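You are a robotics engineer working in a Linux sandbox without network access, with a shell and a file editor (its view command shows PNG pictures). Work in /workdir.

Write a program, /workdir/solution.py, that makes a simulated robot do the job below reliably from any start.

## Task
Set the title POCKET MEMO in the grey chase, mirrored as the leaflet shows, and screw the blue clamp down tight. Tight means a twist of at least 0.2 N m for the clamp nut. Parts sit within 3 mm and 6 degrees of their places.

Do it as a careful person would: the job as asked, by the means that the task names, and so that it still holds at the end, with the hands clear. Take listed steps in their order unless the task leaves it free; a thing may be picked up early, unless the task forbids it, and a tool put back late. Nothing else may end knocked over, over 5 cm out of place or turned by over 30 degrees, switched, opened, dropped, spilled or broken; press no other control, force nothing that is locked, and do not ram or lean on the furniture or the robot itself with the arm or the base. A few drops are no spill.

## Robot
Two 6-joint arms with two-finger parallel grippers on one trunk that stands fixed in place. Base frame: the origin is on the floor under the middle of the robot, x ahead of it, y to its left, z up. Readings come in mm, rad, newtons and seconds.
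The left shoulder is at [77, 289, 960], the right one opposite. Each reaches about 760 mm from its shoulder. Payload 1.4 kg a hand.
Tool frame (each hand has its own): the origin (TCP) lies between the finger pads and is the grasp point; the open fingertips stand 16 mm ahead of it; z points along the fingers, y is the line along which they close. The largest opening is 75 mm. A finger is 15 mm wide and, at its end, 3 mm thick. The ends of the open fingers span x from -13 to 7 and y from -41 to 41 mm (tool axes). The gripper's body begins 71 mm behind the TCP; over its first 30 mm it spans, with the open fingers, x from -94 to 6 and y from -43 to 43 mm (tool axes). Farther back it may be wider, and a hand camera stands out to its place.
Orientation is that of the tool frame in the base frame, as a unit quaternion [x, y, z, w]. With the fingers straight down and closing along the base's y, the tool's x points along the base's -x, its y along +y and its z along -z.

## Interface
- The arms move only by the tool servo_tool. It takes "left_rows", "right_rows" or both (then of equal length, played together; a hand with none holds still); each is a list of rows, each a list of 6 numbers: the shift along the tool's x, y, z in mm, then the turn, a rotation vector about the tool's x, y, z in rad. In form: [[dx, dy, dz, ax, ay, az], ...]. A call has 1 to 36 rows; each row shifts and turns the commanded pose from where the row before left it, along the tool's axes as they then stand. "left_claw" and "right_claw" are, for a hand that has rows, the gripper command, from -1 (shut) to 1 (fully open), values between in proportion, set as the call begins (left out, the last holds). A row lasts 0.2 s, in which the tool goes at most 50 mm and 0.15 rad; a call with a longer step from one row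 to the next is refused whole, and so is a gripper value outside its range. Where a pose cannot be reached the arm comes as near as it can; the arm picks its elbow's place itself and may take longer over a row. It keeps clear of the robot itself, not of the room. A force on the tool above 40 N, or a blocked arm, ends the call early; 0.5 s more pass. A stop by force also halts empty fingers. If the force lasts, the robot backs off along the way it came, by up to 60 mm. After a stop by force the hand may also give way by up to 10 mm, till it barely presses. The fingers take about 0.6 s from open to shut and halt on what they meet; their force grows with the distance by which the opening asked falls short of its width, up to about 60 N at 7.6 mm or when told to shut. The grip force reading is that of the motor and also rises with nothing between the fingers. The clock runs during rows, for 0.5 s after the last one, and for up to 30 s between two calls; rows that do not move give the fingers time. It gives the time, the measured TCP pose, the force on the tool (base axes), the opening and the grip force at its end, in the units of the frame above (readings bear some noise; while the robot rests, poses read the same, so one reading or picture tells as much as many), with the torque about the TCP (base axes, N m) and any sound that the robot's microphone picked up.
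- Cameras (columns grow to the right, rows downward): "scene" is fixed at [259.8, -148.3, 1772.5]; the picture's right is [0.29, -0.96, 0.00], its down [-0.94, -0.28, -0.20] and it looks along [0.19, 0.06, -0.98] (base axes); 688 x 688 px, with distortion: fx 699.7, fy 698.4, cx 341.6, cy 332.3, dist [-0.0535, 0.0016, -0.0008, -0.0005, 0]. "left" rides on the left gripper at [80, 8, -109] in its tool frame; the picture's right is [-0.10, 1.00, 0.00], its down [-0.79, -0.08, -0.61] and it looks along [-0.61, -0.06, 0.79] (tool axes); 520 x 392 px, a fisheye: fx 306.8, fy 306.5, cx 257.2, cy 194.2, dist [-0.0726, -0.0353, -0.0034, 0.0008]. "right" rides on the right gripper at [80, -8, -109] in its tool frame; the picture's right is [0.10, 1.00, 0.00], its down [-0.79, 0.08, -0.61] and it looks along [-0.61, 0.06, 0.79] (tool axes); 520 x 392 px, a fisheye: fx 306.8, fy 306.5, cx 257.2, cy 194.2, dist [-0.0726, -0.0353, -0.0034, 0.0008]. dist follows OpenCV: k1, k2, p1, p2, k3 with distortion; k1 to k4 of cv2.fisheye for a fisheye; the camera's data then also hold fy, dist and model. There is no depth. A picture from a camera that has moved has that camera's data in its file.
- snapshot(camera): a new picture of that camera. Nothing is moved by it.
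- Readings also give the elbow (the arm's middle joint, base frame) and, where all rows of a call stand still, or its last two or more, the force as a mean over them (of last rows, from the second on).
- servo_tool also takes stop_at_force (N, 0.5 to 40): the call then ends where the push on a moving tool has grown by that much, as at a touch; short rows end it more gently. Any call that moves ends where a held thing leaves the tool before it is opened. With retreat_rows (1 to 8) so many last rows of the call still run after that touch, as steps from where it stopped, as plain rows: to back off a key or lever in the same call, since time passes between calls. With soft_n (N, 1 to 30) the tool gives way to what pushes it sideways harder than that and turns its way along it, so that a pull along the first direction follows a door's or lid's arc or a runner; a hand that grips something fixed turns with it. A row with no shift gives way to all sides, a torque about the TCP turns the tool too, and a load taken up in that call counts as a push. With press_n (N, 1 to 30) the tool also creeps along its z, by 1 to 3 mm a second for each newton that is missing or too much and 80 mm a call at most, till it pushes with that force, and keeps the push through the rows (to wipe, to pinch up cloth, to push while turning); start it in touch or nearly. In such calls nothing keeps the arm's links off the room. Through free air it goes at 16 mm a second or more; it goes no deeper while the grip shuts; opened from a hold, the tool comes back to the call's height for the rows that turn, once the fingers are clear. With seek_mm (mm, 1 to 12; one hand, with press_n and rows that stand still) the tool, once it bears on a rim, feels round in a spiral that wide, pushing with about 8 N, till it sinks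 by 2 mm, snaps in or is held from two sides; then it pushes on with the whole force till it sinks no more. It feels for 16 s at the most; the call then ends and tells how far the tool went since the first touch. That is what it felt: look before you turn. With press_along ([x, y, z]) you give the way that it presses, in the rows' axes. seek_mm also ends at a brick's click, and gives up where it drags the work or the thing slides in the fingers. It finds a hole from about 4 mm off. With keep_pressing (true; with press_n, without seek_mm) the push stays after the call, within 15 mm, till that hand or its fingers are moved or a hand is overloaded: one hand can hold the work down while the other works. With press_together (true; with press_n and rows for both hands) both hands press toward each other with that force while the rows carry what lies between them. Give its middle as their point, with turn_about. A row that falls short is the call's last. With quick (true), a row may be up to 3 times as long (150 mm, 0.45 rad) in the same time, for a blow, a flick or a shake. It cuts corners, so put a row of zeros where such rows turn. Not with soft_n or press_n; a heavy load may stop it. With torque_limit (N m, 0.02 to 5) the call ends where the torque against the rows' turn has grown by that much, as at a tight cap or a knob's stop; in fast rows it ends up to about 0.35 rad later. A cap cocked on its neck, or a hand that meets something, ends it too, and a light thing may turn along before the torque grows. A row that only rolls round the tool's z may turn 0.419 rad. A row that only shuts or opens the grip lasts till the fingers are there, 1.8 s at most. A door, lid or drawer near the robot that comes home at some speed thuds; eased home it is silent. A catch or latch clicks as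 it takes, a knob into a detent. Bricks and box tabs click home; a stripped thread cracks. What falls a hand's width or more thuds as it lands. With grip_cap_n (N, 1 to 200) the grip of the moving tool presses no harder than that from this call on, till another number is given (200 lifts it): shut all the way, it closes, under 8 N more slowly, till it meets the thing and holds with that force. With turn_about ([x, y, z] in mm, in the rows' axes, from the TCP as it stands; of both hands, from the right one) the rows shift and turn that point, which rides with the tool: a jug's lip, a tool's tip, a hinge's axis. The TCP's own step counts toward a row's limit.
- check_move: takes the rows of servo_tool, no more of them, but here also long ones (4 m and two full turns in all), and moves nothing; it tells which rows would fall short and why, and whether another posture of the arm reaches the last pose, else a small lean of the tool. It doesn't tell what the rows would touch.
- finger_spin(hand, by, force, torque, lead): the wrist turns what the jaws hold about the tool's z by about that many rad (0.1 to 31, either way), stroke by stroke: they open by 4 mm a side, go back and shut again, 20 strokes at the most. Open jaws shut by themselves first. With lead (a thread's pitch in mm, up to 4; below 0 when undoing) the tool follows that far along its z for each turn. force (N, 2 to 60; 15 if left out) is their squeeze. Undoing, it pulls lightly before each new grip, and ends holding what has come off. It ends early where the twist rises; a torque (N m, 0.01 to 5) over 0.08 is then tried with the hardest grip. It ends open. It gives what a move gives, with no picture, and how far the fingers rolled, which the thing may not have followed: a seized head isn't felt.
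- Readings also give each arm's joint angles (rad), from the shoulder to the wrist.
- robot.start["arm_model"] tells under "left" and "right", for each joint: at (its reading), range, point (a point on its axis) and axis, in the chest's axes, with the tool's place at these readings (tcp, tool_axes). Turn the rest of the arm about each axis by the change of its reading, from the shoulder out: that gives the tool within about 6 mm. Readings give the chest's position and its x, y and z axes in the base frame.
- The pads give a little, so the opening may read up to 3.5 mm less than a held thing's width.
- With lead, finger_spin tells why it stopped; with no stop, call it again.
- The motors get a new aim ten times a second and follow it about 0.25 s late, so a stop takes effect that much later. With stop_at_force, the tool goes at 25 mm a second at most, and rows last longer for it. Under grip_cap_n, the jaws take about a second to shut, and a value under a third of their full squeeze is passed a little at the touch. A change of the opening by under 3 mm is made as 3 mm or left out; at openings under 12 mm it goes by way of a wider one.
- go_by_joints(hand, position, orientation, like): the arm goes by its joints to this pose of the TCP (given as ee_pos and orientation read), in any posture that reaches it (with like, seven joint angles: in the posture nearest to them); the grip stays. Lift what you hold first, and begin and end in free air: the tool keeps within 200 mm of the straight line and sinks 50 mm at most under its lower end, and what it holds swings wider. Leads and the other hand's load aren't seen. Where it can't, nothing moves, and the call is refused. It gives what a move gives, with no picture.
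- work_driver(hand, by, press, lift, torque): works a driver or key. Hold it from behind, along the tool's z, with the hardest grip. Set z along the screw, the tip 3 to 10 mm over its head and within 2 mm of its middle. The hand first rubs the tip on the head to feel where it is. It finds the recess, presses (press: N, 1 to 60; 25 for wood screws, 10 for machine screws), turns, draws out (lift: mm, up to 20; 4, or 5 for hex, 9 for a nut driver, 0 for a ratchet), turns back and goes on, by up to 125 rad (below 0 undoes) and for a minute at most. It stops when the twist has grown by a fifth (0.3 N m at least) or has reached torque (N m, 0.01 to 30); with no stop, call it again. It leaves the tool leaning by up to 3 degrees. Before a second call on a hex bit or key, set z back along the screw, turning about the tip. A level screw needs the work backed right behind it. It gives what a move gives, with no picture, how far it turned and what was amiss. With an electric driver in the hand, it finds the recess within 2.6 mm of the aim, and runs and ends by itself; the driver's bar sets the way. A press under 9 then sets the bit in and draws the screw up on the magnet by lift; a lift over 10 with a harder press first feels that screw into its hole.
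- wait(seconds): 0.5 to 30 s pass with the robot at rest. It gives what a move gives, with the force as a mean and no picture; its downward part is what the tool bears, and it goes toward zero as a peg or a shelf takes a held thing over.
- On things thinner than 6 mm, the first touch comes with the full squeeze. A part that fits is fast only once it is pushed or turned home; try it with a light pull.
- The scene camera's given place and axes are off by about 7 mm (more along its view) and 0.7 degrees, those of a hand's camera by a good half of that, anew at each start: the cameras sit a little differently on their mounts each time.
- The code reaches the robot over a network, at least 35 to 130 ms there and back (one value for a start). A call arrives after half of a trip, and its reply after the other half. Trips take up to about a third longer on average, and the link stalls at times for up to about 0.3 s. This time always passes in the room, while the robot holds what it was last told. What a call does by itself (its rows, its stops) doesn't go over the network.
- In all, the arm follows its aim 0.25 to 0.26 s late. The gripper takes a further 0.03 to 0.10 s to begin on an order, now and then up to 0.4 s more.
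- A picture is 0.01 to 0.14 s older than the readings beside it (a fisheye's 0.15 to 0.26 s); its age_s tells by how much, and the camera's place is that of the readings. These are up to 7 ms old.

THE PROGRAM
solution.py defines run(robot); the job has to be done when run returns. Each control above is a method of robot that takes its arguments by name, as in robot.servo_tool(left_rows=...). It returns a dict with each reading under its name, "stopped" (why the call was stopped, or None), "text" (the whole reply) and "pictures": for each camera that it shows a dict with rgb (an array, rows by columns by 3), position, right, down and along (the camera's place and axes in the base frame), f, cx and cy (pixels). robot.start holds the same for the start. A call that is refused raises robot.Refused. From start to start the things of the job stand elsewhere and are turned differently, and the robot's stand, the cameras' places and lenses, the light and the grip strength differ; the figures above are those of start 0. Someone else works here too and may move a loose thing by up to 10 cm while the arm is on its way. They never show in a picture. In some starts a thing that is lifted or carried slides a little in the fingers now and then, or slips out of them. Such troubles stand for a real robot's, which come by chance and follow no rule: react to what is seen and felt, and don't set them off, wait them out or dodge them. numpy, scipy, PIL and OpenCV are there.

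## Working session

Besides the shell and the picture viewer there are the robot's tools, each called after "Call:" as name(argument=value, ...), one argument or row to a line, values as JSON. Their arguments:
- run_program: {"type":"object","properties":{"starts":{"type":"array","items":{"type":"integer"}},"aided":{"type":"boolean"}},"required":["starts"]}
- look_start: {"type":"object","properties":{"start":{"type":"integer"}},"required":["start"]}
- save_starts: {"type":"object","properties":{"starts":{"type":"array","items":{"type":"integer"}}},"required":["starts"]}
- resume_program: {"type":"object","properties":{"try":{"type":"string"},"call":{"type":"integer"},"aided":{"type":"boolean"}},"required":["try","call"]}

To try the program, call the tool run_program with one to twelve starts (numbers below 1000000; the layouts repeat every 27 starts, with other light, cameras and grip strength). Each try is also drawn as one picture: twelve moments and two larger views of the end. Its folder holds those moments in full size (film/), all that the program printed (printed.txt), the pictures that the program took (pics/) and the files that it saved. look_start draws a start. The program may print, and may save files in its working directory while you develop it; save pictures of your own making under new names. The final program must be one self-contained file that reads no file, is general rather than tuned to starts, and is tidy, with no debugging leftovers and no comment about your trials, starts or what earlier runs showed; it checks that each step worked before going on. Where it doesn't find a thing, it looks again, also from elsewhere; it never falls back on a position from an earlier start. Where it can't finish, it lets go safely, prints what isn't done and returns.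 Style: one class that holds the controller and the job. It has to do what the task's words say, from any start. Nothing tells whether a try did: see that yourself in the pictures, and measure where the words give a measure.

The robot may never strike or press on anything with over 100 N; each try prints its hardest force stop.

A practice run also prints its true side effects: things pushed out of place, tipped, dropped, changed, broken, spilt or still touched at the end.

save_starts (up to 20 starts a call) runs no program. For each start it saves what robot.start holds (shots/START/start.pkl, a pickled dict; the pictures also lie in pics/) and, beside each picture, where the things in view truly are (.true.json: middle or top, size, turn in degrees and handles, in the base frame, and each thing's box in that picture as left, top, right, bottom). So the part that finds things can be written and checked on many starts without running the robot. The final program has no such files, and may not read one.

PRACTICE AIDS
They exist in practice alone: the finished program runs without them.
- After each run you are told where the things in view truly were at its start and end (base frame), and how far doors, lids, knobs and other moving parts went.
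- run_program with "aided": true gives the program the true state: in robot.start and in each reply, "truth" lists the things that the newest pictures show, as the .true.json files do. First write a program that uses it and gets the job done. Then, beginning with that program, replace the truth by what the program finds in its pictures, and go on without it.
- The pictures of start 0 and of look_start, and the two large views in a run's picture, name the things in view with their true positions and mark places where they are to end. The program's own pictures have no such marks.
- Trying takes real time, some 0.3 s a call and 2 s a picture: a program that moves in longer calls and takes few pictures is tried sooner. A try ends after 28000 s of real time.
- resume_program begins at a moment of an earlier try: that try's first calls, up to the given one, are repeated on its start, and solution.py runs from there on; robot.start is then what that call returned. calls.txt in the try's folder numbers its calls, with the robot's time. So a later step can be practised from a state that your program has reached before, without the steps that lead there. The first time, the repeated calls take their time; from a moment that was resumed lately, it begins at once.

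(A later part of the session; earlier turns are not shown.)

```bash
cd /workdir/dev; cat p0.py | cut -c1-200
```

```text
"""Sets the title POCKET MEMO in the chase and screws the clamp down.

Lengths are in mm, angles in rad, poses are 4 x 4 matrices in the base frame.
"""
from types import SimpleNamespace as Record

import cv2
import numpy as np
from numpy import pi, radians
from numpy.linalg import inv, norm
from scipy import ndimage
from scipy.spatial.transform import Rotation

# ---------------------------------------------------------------- geometry

X, Y, Z = np.eye(3)


def rot(vector):
    """Rotation matrices of one or many rotation vectors."""
    vector = np.asarray(vector, float)
    return Rotation.from_rotvec(vector.reshape(-1, 3)).as_matrix().reshape(vector.shape + (3,))


def about(axis, angle):
    return rot(np.multiply.outer(angle, axis))


def frame(R=np.eye(3), p=(0, 0, 0)):
    p = np.asarray(p, float)
    T = np.zeros(np.broadcast_shapes(R.shape[:-2], p.shape[:-1]) + (4, 4))
    T[..., :3, :3], T[..., :3, 3], T[..., 3, 3] = R, p, 1
    return T


def carry(T, points):
    """Points of a frame, given in its parent; many frames give many sets of points."""
    return np.asarray(points) @ np.swapaxes(T[..., :3, :3], -1, -2) + (T[..., None, :3, 3] if T.ndim > 2 else T[:3, 3])


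def nudged(T, step):
    """The pose shifted, and turned about its own origin, along the parent's axes."""
    step = np.asarray(step, float)
    return frame(rot(step[..., 3:]) @ T[..., :3, :3], T[..., :3, 3] + step[..., :3])


def between(A, B):
    """The step that nudges A to B."""
    R = B[..., :3, :3] @ np.swapaxes(A[..., :3, :3], -1, -2)
    turn = Rotation.from_matrix(R.reshape(-1, 3, 3)).as_rotvec().reshape(R.shape[:-1])
    return np.concatenate([B[..., :3, 3] - A[..., :3, 3], turn], -1)


def shifted(T, shift):
    return frame(T[..., :3, :3], T[..., :3, 3] + shift)


def heading(vector):
    return np.arctan2(vector[..., 1], vector[..., 0])


def wrapped(angle, period=2 * pi):
    return (angle + period / 2) % period - period / 2


def grid(*axes):
    return np.stack(np.meshgrid(*axes, indexing='ij'), -1).astype(float)


def span(half, step):
    return np.arange(-round(half / step), round(half / step) + 1) * step


# ---------------------------------------------------------------- the arms

SIDE = {'left': 1, 'right': -1}
SHOULDER = {hand: np.array([60., 300 * side, 960]) for hand, side in SIDE.items()}
UPPER_ARM, FOREARM, ELBOW_BEND, WRIST, TCP = 264, 252.24, .2401, 74, np.array([44, 0, 166.25])
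DOWN = np.diag([-1., 1, -1])
LOWEST = np.array([-2.5, -1.53, .27, -1.53, -1.53, -2.055])
HIGHEST = np.array([2.5, 2.05, 3.05, 1.53, 1.53, 2.055])
STIFFNESS = np.array([80, 80, 80, 10, 10, 10]) * 1e3    # N mm / rad
FRICTION = np.array([6, 22, 16, 10, 8, 10]) * 1e-3      # how far a joint trails its command
PLAY = np.array([2.2, 0, 0, 0, 1.8, 2.8]) * 1e-3        # lost at each change of direction, unseen by the readings
SLACK = np.array([1.6, 1.5, 1.2, 2.7, 1.7, 2.2]) * 1e-3  # what remains unknown of a joint in any one posture


def wrist_place(q):
    """The wrist from the shoulder, for the joints: swing, shoulder, elbow, wrist pitch, wrist yaw, roll."""
    angles = np.cumsum(q[..., 1:4], -1) - (0, ELBOW_BEND, 0)
    out, up = 20 + np.sin(angles) @ (UPPER_ARM, FOREARM, WRIST), np.cos(angles) @ (UPPER_ARM, FOREARM, WRIST)
    return np.stack([out * np.cos(q[..., 0]), out * np.sin(q[..., 0]), up], -1)


def forward(hand, q):
    R = about(Z, q[..., 0]) @ about(Y, q[..., 1:4].sum(-1) - pi) @ about(X, q[..., 4]) @ about(Z, q[..., 5]) @ DOWN
    return frame(R, SHOULDER[hand] + wrist_place(q) + R @ TCP)


def inverse(hand, T):
    """Joints for a tool pose; out of reach the elbow comes out beyond its limit."""
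    R = T[..., :3, :3]
    wrist = T[..., :3, 3] - R @ TCP - SHOULDER[hand]
    swing = heading(wrist)
    M = about(Z, -swing) @ R @ DOWN
    tilt = pi + np.arctan2(M[..., 0, 2], M[..., 2, 2])
    out = norm(wrist[..., :2], axis=-1) - 20 - WRIST * np.sin(tilt)
    up = wrist[..., 2] - WRIST * np.cos(tilt)
    cosine = (out ** 2 + up ** 2 - UPPER_ARM ** 2 - FOREARM ** 2) / (2 * UPPER_ARM * FOREARM)
    bend = np.arccos(np.clip(cosine, -1, 1))
    shoulder = np.arctan2(out, up) - np.arctan2(FOREARM * np.sin(bend), UPPER_ARM + FOREARM * np.cos(bend))
    elbow = bend + ELBOW_BEND - np.maximum(cosine - 1, 0)
    return np.stack([swing, shoulder, elbow, tilt - shoulder - elbow, -np.arcsin(np.clip(M[..., 1, 2], -1, 1)),
                     np.arctan2(M[..., 1, 0], M[..., 1, 1])], -1)


def leeway(q):
    """How far the joints stay from their limits, the elbow from straight and the wrist from the trunk."""
    bend = q[..., 2] - ELBOW_BEND
    return np.minimum.reduce([np.minimum(q - LOWEST, HIGHEST - q)[..., [0, 1, 3, 4, 5]].min(-1),
                              .3 * bend * np.maximum(bend, .3) - .1 * (bend < 0), (wrist_place(q)[..., 0] - 147) / 400])


def jacobian(hand, q):
    return between(forward(hand, q), forward(hand, q + 1e-4 * np.eye(6))).T / 1e-4


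def tool_axes(yaw, pitch=0.):
    """Fingers down, the camera behind them as seen along yaw; pitch swings the fingertips ahead."""
    return about(Z, yaw) @ about(Y, -np.asarray(pitch)) @ DOWN


# ---------------------------------------------------------------- the parts

TABLE, BOARD = 740., 8.
DEPTH, TYPE_HEIGHT, RELIEF, STROKE, CAP = 17., 23., 1.9, 2.6, 6.5
NICK = -6.    # the height of the groove in the side that a letter's foot points to, from its middle
WIDTH = dict(P=12, O=14, C=13, K=13, E=12, T=12, M=16, R=12, F=11, spacer=9)


def arc(x, y, radius, start, end):
    return [(x + radius * np.cos(a), y + radius * np.sin(a)) for a in radians(np.linspace(start, end, 17))]


GLYPHS = dict(  # half width and strokes of the mirrored faces
    P=(5.3, [[(4, -7), (4, 7)], [(4, 5.2)] + arc(-1.05, 2.25, 2.95, 90, 270) + [(4, -.7)]]),
    O=(6.5, [arc(0, 0, 5.2, 0, 360)]),
    C=(5.6, [arc(-.9, 0, 5.2, -125, 125)]),
    K=(6.2, [[(4.8, -7), (4.8, 7)], [(3.8, -1.3), (-5, 7)], [(.5, 1), (-5.6, -7)]]),
    E=(5.15, [[(3.85, -7), (3.85, 7)], [(4, 5.2), (-6, 5.2)], [(4, 0), (-2.9, 0)], [(4, -5.2), (-6, -5.2)]]),
    T=(5.5, [[(0, -7), (0, 5)], [(-6, 5.2), (6, 5.2)]]),
    M=(7.3, [[(-6, -7), (-6, 7)], [(6, -7), (6, 7)], [(-5.6, 7), (0, -3.2), (5.6, 7)]]),
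    R=(5.5, [[(4.2, -7), (4.2, 7)], [(4, 5.2)] + arc(-1.25, 2.25, 2.95, 90, 270) + [(4, -.7)],
             [(-.6, -1), (-4.6, -7)]]),
    F=(4.85, [[(3.55, -7), (3.55, 7)], [(4, 5.2), (-6, 5.2)], [(4, -.2), (-2.7, -.2)]]))


def glyph_image(letter, scale=10):
    """The glyph on a 24 mm square, indexed by x and y."""
    half, strokes = GLYPHS[letter]
    image = np.zeros((24 * scale + 1,) * 2, np.uint8)
    for stroke in strokes:
        corners = np.round((np.array(stroke)[:, ::-1] + 12) * scale).astype(np.int32)
        cv2.polylines(image, [corners], False, 1, round(STROKE * scale) - 1)
    return image * (abs(grid(*[span(12, 1 / scale)] * 2)) <= (half, CAP)).all(-1).astype(np.float32)


def glyph_bank(yaws):
    """Sample points, and for each letter and yaw the weights and the normalised pattern there."""
    points = grid(span(10, 1), span(10, 1), [0]).reshape(-1, 3)
    points = points[norm(points, axis=1) < 10.1]
    local = (points @ about(Z, yaws))[..., :2]
    weights, patterns = [], []
    for letter in GLYPHS:
        image = cv2.GaussianBlur(glyph_image(letter), (0, 0), 7)
        pattern = ndimage.map_coordinates(image, np.moveaxis((local + 12) * 10, -1, 0), order=1)
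        weight = np.clip((np.array([WIDTH[letter], DEPTH]) / 2 + .3 - abs(local)).min(-1), .04, 1)
        weight /= weight.sum(1, keepdims=True)
        pattern -= (weight * pattern).sum(1, keepdims=True)
        weights.append(weight)
        patterns.append(weight * pattern / np.sqrt((weight * pattern ** 2).sum(1, keepdims=True)))
    return Record(points=points, yaws=yaws, weights=np.float32(weights), patterns=np.float32(patterns))


BANK = glyph_bank(radians(np.arange(0, 360, 7.5)))


def glyph_match(samples):
    """Correlation and contrast of sampled brightness with every letter at every yaw."""
    weights, patterns = (a.reshape(-1, a.shape[-1]).T for a in (BANK.weights, BANK.patterns))
    samples = samples - samples.mean(-1, keepdims=True)
    spread = np.sqrt(np.maximum(samples ** 2 @ weights - (samples @ weights) ** 2, 0) + 4)
    shape = samples.shape[:-1] + BANK.weights.shape[:2]
    return (samples @ patterns / spread).reshape(shape), spread.reshape(shape)


# ---------------------------------------------------------------- pictures

FINGER = np.array([[5.5, 2.5, 16], [-8, 2.5, 16], [6.5, 7, -13], [-28, 7, -13], [6.5, 23, -51], [-62, 23, -51],
                   [6.5, 23, -70], [-94, 23, -70]])    # outer corners of a finger's cross sections
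CORNER, CELLS = np.array([170., -640.]), (600, 1280)   # the mapped part of the table, 1 mm a cell


def lens(view, angle):
    k, square = view.dist, angle * angle
    return angle * (1 + square * (k[0] + square * (k[1] + square * (k[2] + square * k[3]))))


def project(view, points, T=None):
    """Pixels of points given in the base frame, or in the frame T."""
    points = carry(inv(view.pose) if T is None else inv(view.pose) @ T, points)
    radius = np.hypot(points[..., 0], points[..., 1]) + 1e-9
    scale = lens(view, np.minimum(np.arctan2(radius, points[..., 2]), 1.25)) / radius
    return points[..., :2] * scale[..., None] * view.focal + view.centre


def sample(image, pixels, border=cv2.BORDER_REPLICATE):
    places = np.float32(pixels).reshape(-1, pixels.shape[-2], 2)
    return cv2.remap(image, places, None, cv2.INTER_LINEAR, borderMode=border).reshape(pixels.shape[:-1] + image.shape[2:])


def clear(view, pixels):
    """Whether these pixels show the room, not the fingers or the picture's rim."""
    return sample(view.free, pixels, cv2.BORDER_CONSTANT) > .5


def free_pixels(view, tool, opening, margin):
    """Mask of what the hand leaves open; tool is the tool's pose in the base frame."""
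    rows, columns = view.rgb.shape[:2]
    hidden = np.zeros((rows, columns), np.uint8)
    for side in (1, -1):
        for i in (0, 2, 4):
            outer = FINGER[i:i + 4]
            corners = (np.vstack([outer, outer * (1, 0, 1)]) + Y * opening / 2) * (1, side, 1)
            cv2.fillConvexPoly(hidden, cv2.convexHull(np.int32(project(view, corners, tool).round())), 1)
    hidden[int(view.centre[1] + .26 * view.focal[1]):] = 1
    hidden = cv2.dilate(hidden, cv2.getStructuringElement(cv2.MORPH_ELLIPSE, (2 * margin + 1,) * 2))
    inside = norm((grid(range(rows), range(columns))[..., ::-1] - view.centre) / view.focal, axis=-1) < .86
    return np.float32(np.pad((inside & (hidden == 0))[2:-2, 2:-2], 2))


def from_above(view, height):
    """The picture laid flat on a level plane, and how many pixels fall on a mm there."""
    points = grid(*[CORNER[i] + np.arange(1.5, CELLS[i], 4) for i in (0, 1)], [height])[:, :, 0]
    ray = view.pose[:3, 3] - points
    detail = view.focal[0] * ray[..., 2] / (ray ** 2).sum(-1)
    pixels, detail = (cv2.resize(np.float32(a), CELLS[::-1]) for a in (project(view, points), detail))
    return sample(view.rgb, pixels), detail * clear(view, pixels)


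def peaks(image, gap, least, most):
    """Cells of the strongest local maxima."""
    cells = np.argwhere((image > least) & (image >= cv2.dilate(image, np.ones((gap, gap)))))
    return cells[np.argsort(-image[tuple(cells.T)])[:most]]


def read_letters(view, height):
    """The glyphs that face up at about this height, each as its letter, its pose from the camera and a score."""
    picture, detail = from_above(view, height)
    red = np.float32(picture[..., 0])
    strokes = cv2.morphologyEx(cv2.GaussianBlur(red, (0, 0), .6), cv2.MORPH_TOPHAT, np.ones((5, 5)))
    gaps = cv2.morphologyEx(cv2.GaussianBlur(red, (0, 0), .6), cv2.MORPH_BLACKHAT, np.ones((9, 9)))
    usable = cv2.erode(detail, np.ones((13, 13))) > .5
    busy = np.sqrt(cv2.GaussianBlur(strokes, (0, 0), 4) * cv2.GaussianBlur(gaps, (0, 0), 4)) * usable
    found = []
    offsets = grid(span(4, 1), span(4, 1)).reshape(-1, 2)
    for cell in peaks(busy, 11, 5, 40):
        scores, _ = glyph_match(sample(red, (cell + offsets[:, None] + BANK.points[:, :2])[..., ::-1]))
        if scores.max() < .55:
            continue
        cells = cell + offsets[scores.max((1, 2)).argmax()] + offsets / 4
        scores, spread = glyph_match(sample(red, (cells[:, None] + BANK.points[:, :2])[..., ::-1]))
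        best = place, letter, yaw = np.unravel_index(scores.argmax(), scores.shape)
        if scores[best] > .7 and spread[best] > 8:
            pose = frame(about(Z, BANK.yaws[yaw]), [*(CORNER + cells[place]), height])
            found.append(Record(kind=list(GLYPHS)[letter], local=inv(view.pose) @ pose, score=scores[best], view=view))
    return found
```

```bash
cd /workdir/dev; cat p1.py p2.py
```

```text
# ---------------------------------------------------------------- edge models

def inside(boxes, points):
    return ((points[:, None] > boxes[:, 0]) & (points[:, None] < boxes[:, 1])).all(2).any(1)


def creases(boxes, step):
    """Rows of point, direction, two face normals and bright side, along the edges of joined boxes."""
    rows = []
    for low, high in boxes:
        for axis in range(3):
            along, u, v = np.roll(np.eye(3), -axis, 0)
            count = max(2, round((high - low) @ along / step))
            shares = grid((np.arange(count) + .5) / count, [0, 1], [0, 1]).reshape(-1, 3) @ [along, u, v]
            points = low + shares * (high - low)
            filled = sum(inside(boxes, points + .05 * (i * u + j * v)) for i in (-1, 1) for j in (-1, 1))
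            rows += [np.r_[point, along, np.zeros(9)] for point in points[filled % 2 == 1]]
    return rows


def circle(centre, radius, step, top, side):
    """The same for a level circle, whose top and side faces look up or down, out or in."""
    outward = about(Z, np.linspace(0, 2 * pi, round(2 * pi * radius / step), endpoint=False)) @ X
    return [np.r_[centre + radius * out, np.cross(Z, out), top * Z, side * out if side else top * Z, 0, 0, 0]
            for out in outward]


def outline(letter, height):
    """The same for a glyph."""
    image = glyph_image(letter)
    slope = np.stack(np.gradient(cv2.GaussianBlur(image, (0, 0), 4)) + (0 * image,), -1)
    rows = []
    for contour in cv2.findContours(np.uint8(image), cv2.RETR_LIST, cv2.CHAIN_APPROX_NONE)[0]:
        for j, i in contour[::13, 0]:
            inward = slope[i, j] / norm(slope[i, j])
            rows.append(np.r_[i / 10 - 12, j / 10 - 12, height, np.cross(Z, inward), Z, Z, inward])
    return rows


def shape(boxes, rows):
    boxes, rows = np.array(boxes, float), np.array(rows)
    bounds = np.array([boxes[:, 0].min(0), boxes[:, 1].max(0)])
    return Record(boxes=boxes, bounds=bounds, high=bounds[1], points=rows[:, :3],
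                  along=rows[:, 3:6], faces=rows[:, 6:12].reshape(-1, 2, 3), bright=rows[:, 12:])


def block_shape(width, height, relief, letter=None):
    half = np.array([width, DEPTH - .2, height]) / 2
    body = np.array([[-half, half - relief * Z]])
    model = shape(body, creases(body, 2) + (outline(letter, height / 2) if letter else []))
    model.bounds[1] = half
    return model


RAIL, WALL, SLOT, STUD = 11.9, 71.4, 15.8, np.array([-56.5, 0, 17])    # in the chase's frame, from its floor
CHASE = np.array([[[-83, -35.9, -11.9], [83, 35.9, 0]], [[WALL, -34.4, 0], [82, 34.4, RAIL]],
                  [[-20.5, 25.3, 0], [WALL, 34.4, RAIL]], [[-20.5, -34.4, 0], [WALL, -25.3, RAIL]],
                  [[-3.4, -6.35, 0], [WALL, 6.35, RAIL]]])
CLAMP = np.array([[[20, -24, -10], [32, 24, 10]], [[-32, -13.9, -10], [20, 13.9, -5.3]]])
BOARDS = np.array([[[-77, -75, 0], [77, 75, BOARD]], [[-78, 75, 0], [78, 80, 12]], [[-78, -80, 0], [78, -75, 12]]])
HOLE = np.array([-18., 0, -5.3])
NUT_RADIUS, NUT_HEIGHT = 12.75, 13.


def nut_shape():
    halves = np.array([[12, 4, 0], [9, 9, 0], [4, 12, 0]]) + Z * NUT_HEIGHT / 2
    return shape(np.stack([-halves, halves], 1),
                 [row for up in (1, -1) for radius, step, side in ((NUT_RADIUS, 2, 1), (3.1, 1.5, 0))
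                  for row in circle(up * Z * NUT_HEIGHT / 2, radius, step, up, side)])


def fingers_shape():
    """The outline of the open fingers as their camera sees it."""
    lines = (((6.5, 2, 15), (6.5, 7, -13), Y, 14), ((6.5, 7, -13), (6.5, 20.3, -45), Y, 12),
             ((6.5, .2, 16), (-8, .2, 16), -Y, 4), ((-8, .2, 16), (-40, .2, -30), -Y, 14),
             ((6.5, .3, 13.8), (6.5, 1.5, 13.8), Z, 2))
    rows = [np.r_[point + 37.5 * Y, np.subtract(end, start) / norm(np.subtract(end, start)), np.zeros(6), bright]
            * np.tile((1, side, 1), 5) for side in (1, -1) for start, end, bright, count in lines
            for point in np.linspace(start, end, count + 2)[1:-1]]
    return shape([np.zeros((2, 3))], rows)


SHAPES = {letter: block_shape(WIDTH[letter], TYPE_HEIGHT, RELIEF, letter) for letter in GLYPHS}
SHAPES.update(spacer=block_shape(WIDTH['spacer'], 20, 0), block=block_shape(13, TYPE_HEIGHT, RELIEF), nut=nut_shape(),
              chase=shape(CHASE, creases(CHASE, 3)), board=shape(BOARDS, creases(BOARDS, 7)), fingers=fingers_shape(),
              clamp=shape(CLAMP, creases(CLAMP, 2.5) + circle(HOLE, 3.3, 1.5, 1, 0)))


def blocked(boxes, eye, points):
    """Whether the boxes hide the points from the eye."""
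    rays = (points - eye)[:, None] + 1e-9
    near, far = (boxes[:, 0] + .2 - eye) / rays, (boxes[:, 1] - .2 - eye) / rays
    enter, leave = np.minimum(near, far).max(2), np.maximum(near, far).min(2)
    return ((enter < leave) & (enter < 1) & (leave > 0)).any(1)


def edges_in_view(view, kind, pose, others=()):
    """Which edge points of a part show, their pixels, the edges' normals there and their bright side."""
    model = SHAPES[kind]
    eye = carry(inv(pose), view.pose[:3, 3])
    shown = (model.faces * (eye - model.points)[:, None]).sum(2).max(1) >= 0
    shown &= ~blocked(model.boxes, eye, model.points)
    for other in others:
        T = inv(other.pose) @ pose
        shown &= ~blocked(SHAPES[other.kind].boxes, carry(T, eye), carry(T, model.points))
    pixels, ahead, lighter = project(view, model.points + .1 * np.stack([0 * model.along, model.along, model.bright]), pose)
    length = norm(ahead - pixels, axis=1)
    shown &= clear(view, pixels) & (length > .03)
    normals = (ahead - pixels)[shown, ::-1] * (-1, 1) / length[shown, None]
    return shown, pixels[shown], normals, np.sign(((lighter - pixels)[shown] * normals).sum(1))


def edge_field(view):
    """Edge strength, with the doubled direction of the gradient as its phase."""
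    if view.field is None:
        smooth = cv2.GaussianBlur(view.tone, (0, 0), .7)
        gradient = (cv2.Sobel(smooth, cv2.CV_32F, 1, 0) + 1j * cv2.Sobel(smooth, cv2.CV_32F, 0, 1)) / 8
        doubled = (gradient ** 2).sum(2)
        field = doubled / (abs(doubled) + 50) * view.free
        field = np.float32(np.dstack([field.real, field.imag]))
        view.field = field - cv2.GaussianBlur(field, (0, 0), 4)
    return view.field


def sweep(views, kind, pose, turns, shifts, others=(), every=1, axis=Z):
    """Edge support for a part turned about the axis and shifted: its sum, and the points that count."""
    total, count = np.zeros((2, len(turns), len(shifts)))
    for view in views:
        for i, turn in enumerate(turns):
            turned = nudged(pose, np.r_[0, 0, 0, turn * axis])
            shown, pixels, normals, _ = edges_in_view(view, kind, turned, others)
            if shown.sum() < 8:
                continue
            points = carry(turned, SHAPES[kind].points[shown][::every])
            pixels, normals = pixels[::every], normals[::every]
            slopes = project(view, points + np.eye(3)[:, None]) - pixels
            found = sample(edge_field(view), pixels + np.tensordot(shifts, slopes, 1), cv2.BORDER_CONSTANT)
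            phase = np.stack([normals[:, 0] ** 2 - normals[:, 1] ** 2, 2 * normals.prod(1)], 1)
            total[i] += found.reshape(len(shifts), -1) @ np.float32(phase.ravel())
            count[i] += len(pixels)
    return total, count


def nearest_edges(view, pixels, normals, bright, reach):
    """Offsets along the normals to the likeliest edge, and its steepness."""
    steps = span(reach + 1, .5)
    places = pixels[:, None] + normals[:, None] * steps[:, None]
    profile = sum(sample(view.tone, places + (normals[:, None, ::-1] * (side, -side))) for side in (-1, 0, 1)) / 3
    change = profile[:, 2:] - profile[:, :-2]
    slope = np.where(bright[:, None] == 0, norm(change, axis=2), np.maximum(change.sum(2) * bright[:, None], 0) / 1.7)
    before, at, after = slope[:, :-2], slope[:, 1:-1], slope[:, 2:]
    merit = np.sqrt(at) * ((at >= before) & (at >= after)) * np.exp(-(steps[2:-2] / reach) ** 2)
    best = np.arange(len(pixels)), merit.argmax(1)
    vertex = (before - after)[best] / np.minimum((before - 2 * at + after)[best], -1e-6) / 4
    return steps[2:-2][best[1]] + np.clip(vertex, -.5, .5), at[best] * (merit[best] > 0)


def misfit(mark, pose):
    """How far the marked edges lie from the part at this pose, and how that changes with a nudge."""
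    points = carry(pose, mark.points)
    pixels = project(mark.view, points + np.array([0 * X, X, Y, Z])[:, None] * .1)
    push = ((pixels[1:] - pixels[0]) * mark.normals).sum(2).T / .1
    return ((mark.pixels - pixels[0]) * mark.normals).sum(1), np.hstack([push, np.cross(points - pose[:3, 3], push)])


def refine(views, kind, guess, spread, others=(), reaches=(3, 2, 2, 1.5)):
    """Fits a part's edges in the views; spread holds the likely nudges of the guess as its columns."""
    amounts, pose, marks = np.zeros(spread.shape[1]), guess, []
    for reach in reaches:
        marks = []
        for view in views:
            shown, pixels, normals, bright = edges_in_view(view, kind, pose, others)
            if shown.sum() >= 12:
                offsets, slope = nearest_edges(view, pixels, normals, bright, reach)
                marks.append(Record(view=view, shown=shown, points=SHAPES[kind].points[shown], normals=normals,
                                    pixels=pixels + normals * offsets[:, None], strength=slope ** 2 / (slope ** 2 + 30)))
        if not marks:
            return Record(kind=kind, pose=guess, marks=[], score=0, count=0)
        linear, start = [misfit(mark, pose) for mark in marks], amounts
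        for _ in range(4):
            matrix, vector = np.eye(len(amounts)), 0
            for mark, (gap, change) in zip(marks, linear):
                change = change @ spread
                mark.weights = mark.strength / (1 + ((gap - change @ (amounts - start)) / (.45 * reach)) ** 2) ** 2
                weighted = change.T * mark.weights * min(.7, 50 / (mark.weights.sum() + 1e-9))
                matrix, vector = matrix + weighted @ change, vector + weighted @ (gap + change @ start)
            amounts = np.linalg.solve(matrix, vector)
        pose = nudged(guess, spread @ amounts)
    weights = np.concatenate([mark.weights for mark in marks])
    return Record(kind=kind, pose=pose, marks=marks, score=weights.mean(), count=len(weights))


def loose(across, height, tilt, turn):
    """The spread of a pose: mm across and in height, degrees of tilt and of turn."""
    return np.diag([across, across, height, *radians([tilt, tilt, turn])])


# ---------------------------------------------------------------- the hands' true places

# Likely size of an arm's errors: six joint zeros, two wrist flexes, the shoulder's place and lean.
ERRORS = np.array([.003, .003, .003, .04, .025, .03, .009, .005, 2, 2, 2, .003, .003])


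def true_tool(hand, q, errors):
    """Where the tool truly is when the joints stand at q."""
    tilt = q[..., 1:4].sum(-1)
    wrist = about(Z, q[..., 0]) @ about(Y, tilt - pi)
    weight = (np.cross(Z, forward(hand, q)[..., :3, :3] @ (TCP - (35, 0, 90)))[..., None, :] @ wrist)[..., 0, :]
    loads = np.stack([(weight[..., 1] + WRIST * np.sin(tilt)) / 150, weight[..., 0] / 80], -1)
    shoulder = (np.sin(q[..., 1]) + np.sin(q[..., 1] + q[..., 2] - ELBOW_BEND) + loads[..., 0] / 2) / 2
    q = q + errors[..., :6]
    q[..., 0] -= .26 * errors[..., 4]    # the readings are zeroed at the fingertips, so wrist errors come offset
    q[..., 1] += .011 * shoulder
    q[..., 2] += .0034
    q[..., 3:5] += (errors[..., 6:8] + (.024, .012)) * loads
    place = SHOULDER[hand] + errors[..., 8:11] + 238 * errors[..., 3:4] * X - Z
    lean = rot((errors[..., 11:] - (0, .013)) @ np.eye(3)[:2])
    return frame(lean, place) @ shifted(forward(hand, q), -SHOULDER[hand])


def solve(arm, T):
    """The joints that truly bring the arm's tool to the pose; they are beyond their limits where none do."""
    q = inverse(arm.hand, T)
    for _ in range(4):
        q = np.clip(q, LOWEST, HIGHEST)
        q = inverse(arm.hand, T @ inv(true_tool(arm.hand, q, arm.errors)) @ forward(arm.hand, q))
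    return q


# ---------------------------------------------------------------- calibration

def toned(rgb):
    return cv2.GaussianBlur(np.float32((rgb / 130) ** 1.3 * 100), (0, 0), .5)


def fit_mount(views, mount):
    """The camera's true pose on the hand, from the outline of the open fingers."""
    view = Record(**vars(views[0]))
    view.tone = toned(np.percentile([other.rgb for other in views], 70, axis=0))
    view.free, view.field, view.pose = np.ones_like(view.free), None, mount
    shifts = grid(span(11, .7), span(11, .7), span(10, 2)).reshape(-1, 3) @ mount[:3, :3].T
    support, _ = sweep([view], 'fingers', np.eye(4), [0], shifts)
    fit = refine([view], 'fingers', frame(p=shifts[support.argmax()]), loose(4, 4, .4, .4))
    return inv(fit.pose) @ mount if fit.score > .55 else None


def aim(view):
    """Sets the camera's pose from the arm's model, with its change by the arm's errors and slack."""
    arm, count = view.arm, len(ERRORS)
    trials = np.r_[arm.errors, view.slack] + 1e-4 * np.eye(count + 7, count + 6, -1)
    poses = true_tool(arm.hand, view.q + trials[:, count:], trials[:, :count]) @ arm.mount
    view.pose, view.change = poses[0], between(poses[0], poses[1:]).T / 1e-4


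def adjust(views, marks, blurs):
    """Fits the arms' errors, the views' slack and the things' poses to the marks, in ever sharper rounds."""
    arms, things = ({id(item): item for item in items}.values()
                    for items in ([view.arm for view in views], [mark.thing for mark in marks]))
    for thing in things:
        thing.step = between(thing.guess, thing.pose)
    unknowns = ([(arm.errors, arm.learnt, arm.doubt) for arm in arms] + [(view.slack, 0 * SLACK, SLACK) for view in views]
                + [(thing.step, 0 * thing.step, np.diag(thing.spread)) for thing in things])
    ends = np.cumsum([len(values) for values, _, _ in unknowns])
    cells = {id(values): np.arange(end - len(values), end) for (values, _, _), end in zip(unknowns, ends)}
    for blur in blurs:
        now, expected, doubt = map(np.concatenate, zip(*unknowns))
        matrix, vector = np.diag(doubt ** -2), (expected - now) / doubt ** 2
        for mark in marks:
            view, thing = mark.view, mark.thing
            gap, change = misfit(mark, thing.pose)
            swing = np.cross(view.change[3:].T, thing.pose[:3, 3] - view.pose[:3, 3]).T
            change = change @ np.hstack([-view.change - np.vstack([swing, 0 * swing]), np.eye(6)])
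            weights = mark.weights * min(.7, 50 / mark.weights.sum())
            weighted = change.T * weights / (blur ** 2 + np.average(gap ** 2, weights=weights))
            index = np.concatenate([cells[id(values)] for values in (view.arm.errors, view.slack, thing.step)])
            matrix[np.ix_(index, index)] += weighted @ change
            vector[index] += weighted @ gap
        step = np.linalg.solve(matrix, vector)
        for values, _, _ in unknowns:
            values += step[cells[id(values)]]
        for view in views:
            aim(view)
        for thing in things:
            thing.pose = nudged(thing.guess, thing.step)


def sighted(sighting, height):
    """Where a glyph that was seen would be at this height."""
    eye, pose = sighting.view.pose[:3, 3], sighting.view.pose @ sighting.local
    return frame(about(Z, heading(pose[:3, 0])), eye + (pose[:3, 3] - eye) * (height - eye[2]) / (pose[2, 3] - eye[2]))


def gather(sightings, reach):
    """Joins the sightings of each glyph to a standing letter with its marks."""
    things, top = [], TABLE + BOARD / 2 + TYPE_HEIGHT
    for sighting in sorted(sightings, key=lambda sighting: -sighting.score):
        pose = shifted(sighted(sighting, top), -TYPE_HEIGHT / 2 * Z)
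        round_glyph = sighting.kind == 'O'
        alike = [thing for thing in things if thing.kind == sighting.kind and apart(thing.pose, pose) < reach
                 and (round_glyph or abs(between(thing.pose, pose)[5]) < .35)]
        thing = min(alike, key=lambda thing: apart(thing.pose, pose), default=None)
        if thing is None:
            thing = Record(kind=sighting.kind, pose=pose, guess=pose, spread=loose(40, 5, .01, 10), marks=[], score=0)
            things.append(thing)
        if all(mark.view is not sighting.view for mark in thing.marks):
            points = np.array([X, -X, Y, -Y] * 2) * (0 if round_glyph else 4)
            thing.score += sighting.score - .68
            thing.marks.append(Record(view=sighting.view, thing=thing, points=points + Z * TYPE_HEIGHT / 2,
                                      pixels=project(sighting.view, points, sighting.view.pose @ sighting.local),
                                      normals=np.repeat(np.eye(2), 4, 0), weights=np.ones(8)))
    return sorted(things, key=lambda thing: -thing.score)


def apart(A, B):
    return norm(A[..., :2, 3] - B[..., :2, 3], axis=-1)


def corners(box):
    return grid(*zip(*box)).reshape(-1, 3)


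def extent(kind, pose):
    """The heights of a part's lowest and highest point."""
    if kind == 'nut':
        return pose[2, 3] + np.array([-1, 1]) * (NUT_RADIUS * norm(pose[:2, 2]) + NUT_HEIGHT / 2 * abs(pose[2, 2]))
    return np.sort(carry(pose, corners(SHAPES[kind].bounds))[:, 2])[[0, -1]]


def rested(kind, pose, levels):
    """The pose with the part's lowest point on the nearest of these levels."""
    return shifted(pose, Z * min(np.subtract(levels, extent(kind, pose)[0]), key=abs))


def around(things, pose, reach=110):
    return [thing for thing in things if 3 < norm(thing.pose[:3, 3] - pose[:3, 3]) < reach]


def edge_marks(views, things):
    """The things' edges in each view that shows them well."""
    marks, shifts = [], grid(span(3, 1), span(3, 1), [0]).reshape(-1, 3)
    for thing in things:
        others = around(things, thing.pose)
        for view in views:
            if norm(thing.pose[:3, 3] - view.pose[:3, 3]) > 330:
                continue
            support, count = sweep([view], thing.kind, thing.pose, [0], shifts, others)
            if count.max() > .3 * len(SHAPES[thing.kind].points):
                fit = refine([view], thing.kind, shifted(thing.pose, shifts[support.argmax()]), loose(2, 1.5, .7, 2), others)
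                marks += [Record(thing=thing, **vars(mark)) for mark in fit.marks if fit.score > .45]
    return marks


def calibrate(views):
    """Learns the arms' errors from the letters that stand about, and returns those letters."""
    for reach, kinds in ((45, 'PCKEMRF'), (20, GLYPHS), (9, GLYPHS)):
        sightings = [one for view in views for one in read_letters(view, TABLE + BOARD / 2 + TYPE_HEIGHT)]
        letters = [thing for thing in gather([one for one in sightings if one.kind in kinds], reach)
                   if thing.score > (.5 if thing.kind == 'T' else .2) and len(thing.marks) > 1]
        adjust(views, [mark for thing in letters for mark in thing.marks], np.geomspace(reach / 2, 1, 6))
    marks = edge_marks(views, letters)
    adjust(views, marks, (1, 1))
    heights, offsets = np.array([thing.pose[2, 3] - TYPE_HEIGHT / 2 for thing in letters]), span(5, .25)
    misses = abs(abs(heights - offsets[:, None] - TABLE - BOARD / 2) - BOARD / 2)
    offset = offsets[(np.minimum(misses, 2).sum(1) + (offsets / 3) ** 2).argmin()]
    for thing in letters:
        thing.guess = rested(thing.kind, shifted(thing.pose, -offset * Z), (TABLE, TABLE + BOARD))
        thing.spread = loose(10, .3 if abs(thing.guess[2, 3] + offset - thing.pose[2, 3]) < 2 else 5, .01, 10)
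    adjust(views, marks, (1, 1))
    adjust(views, edge_marks(views, letters), (1, 1))
    return letters
```

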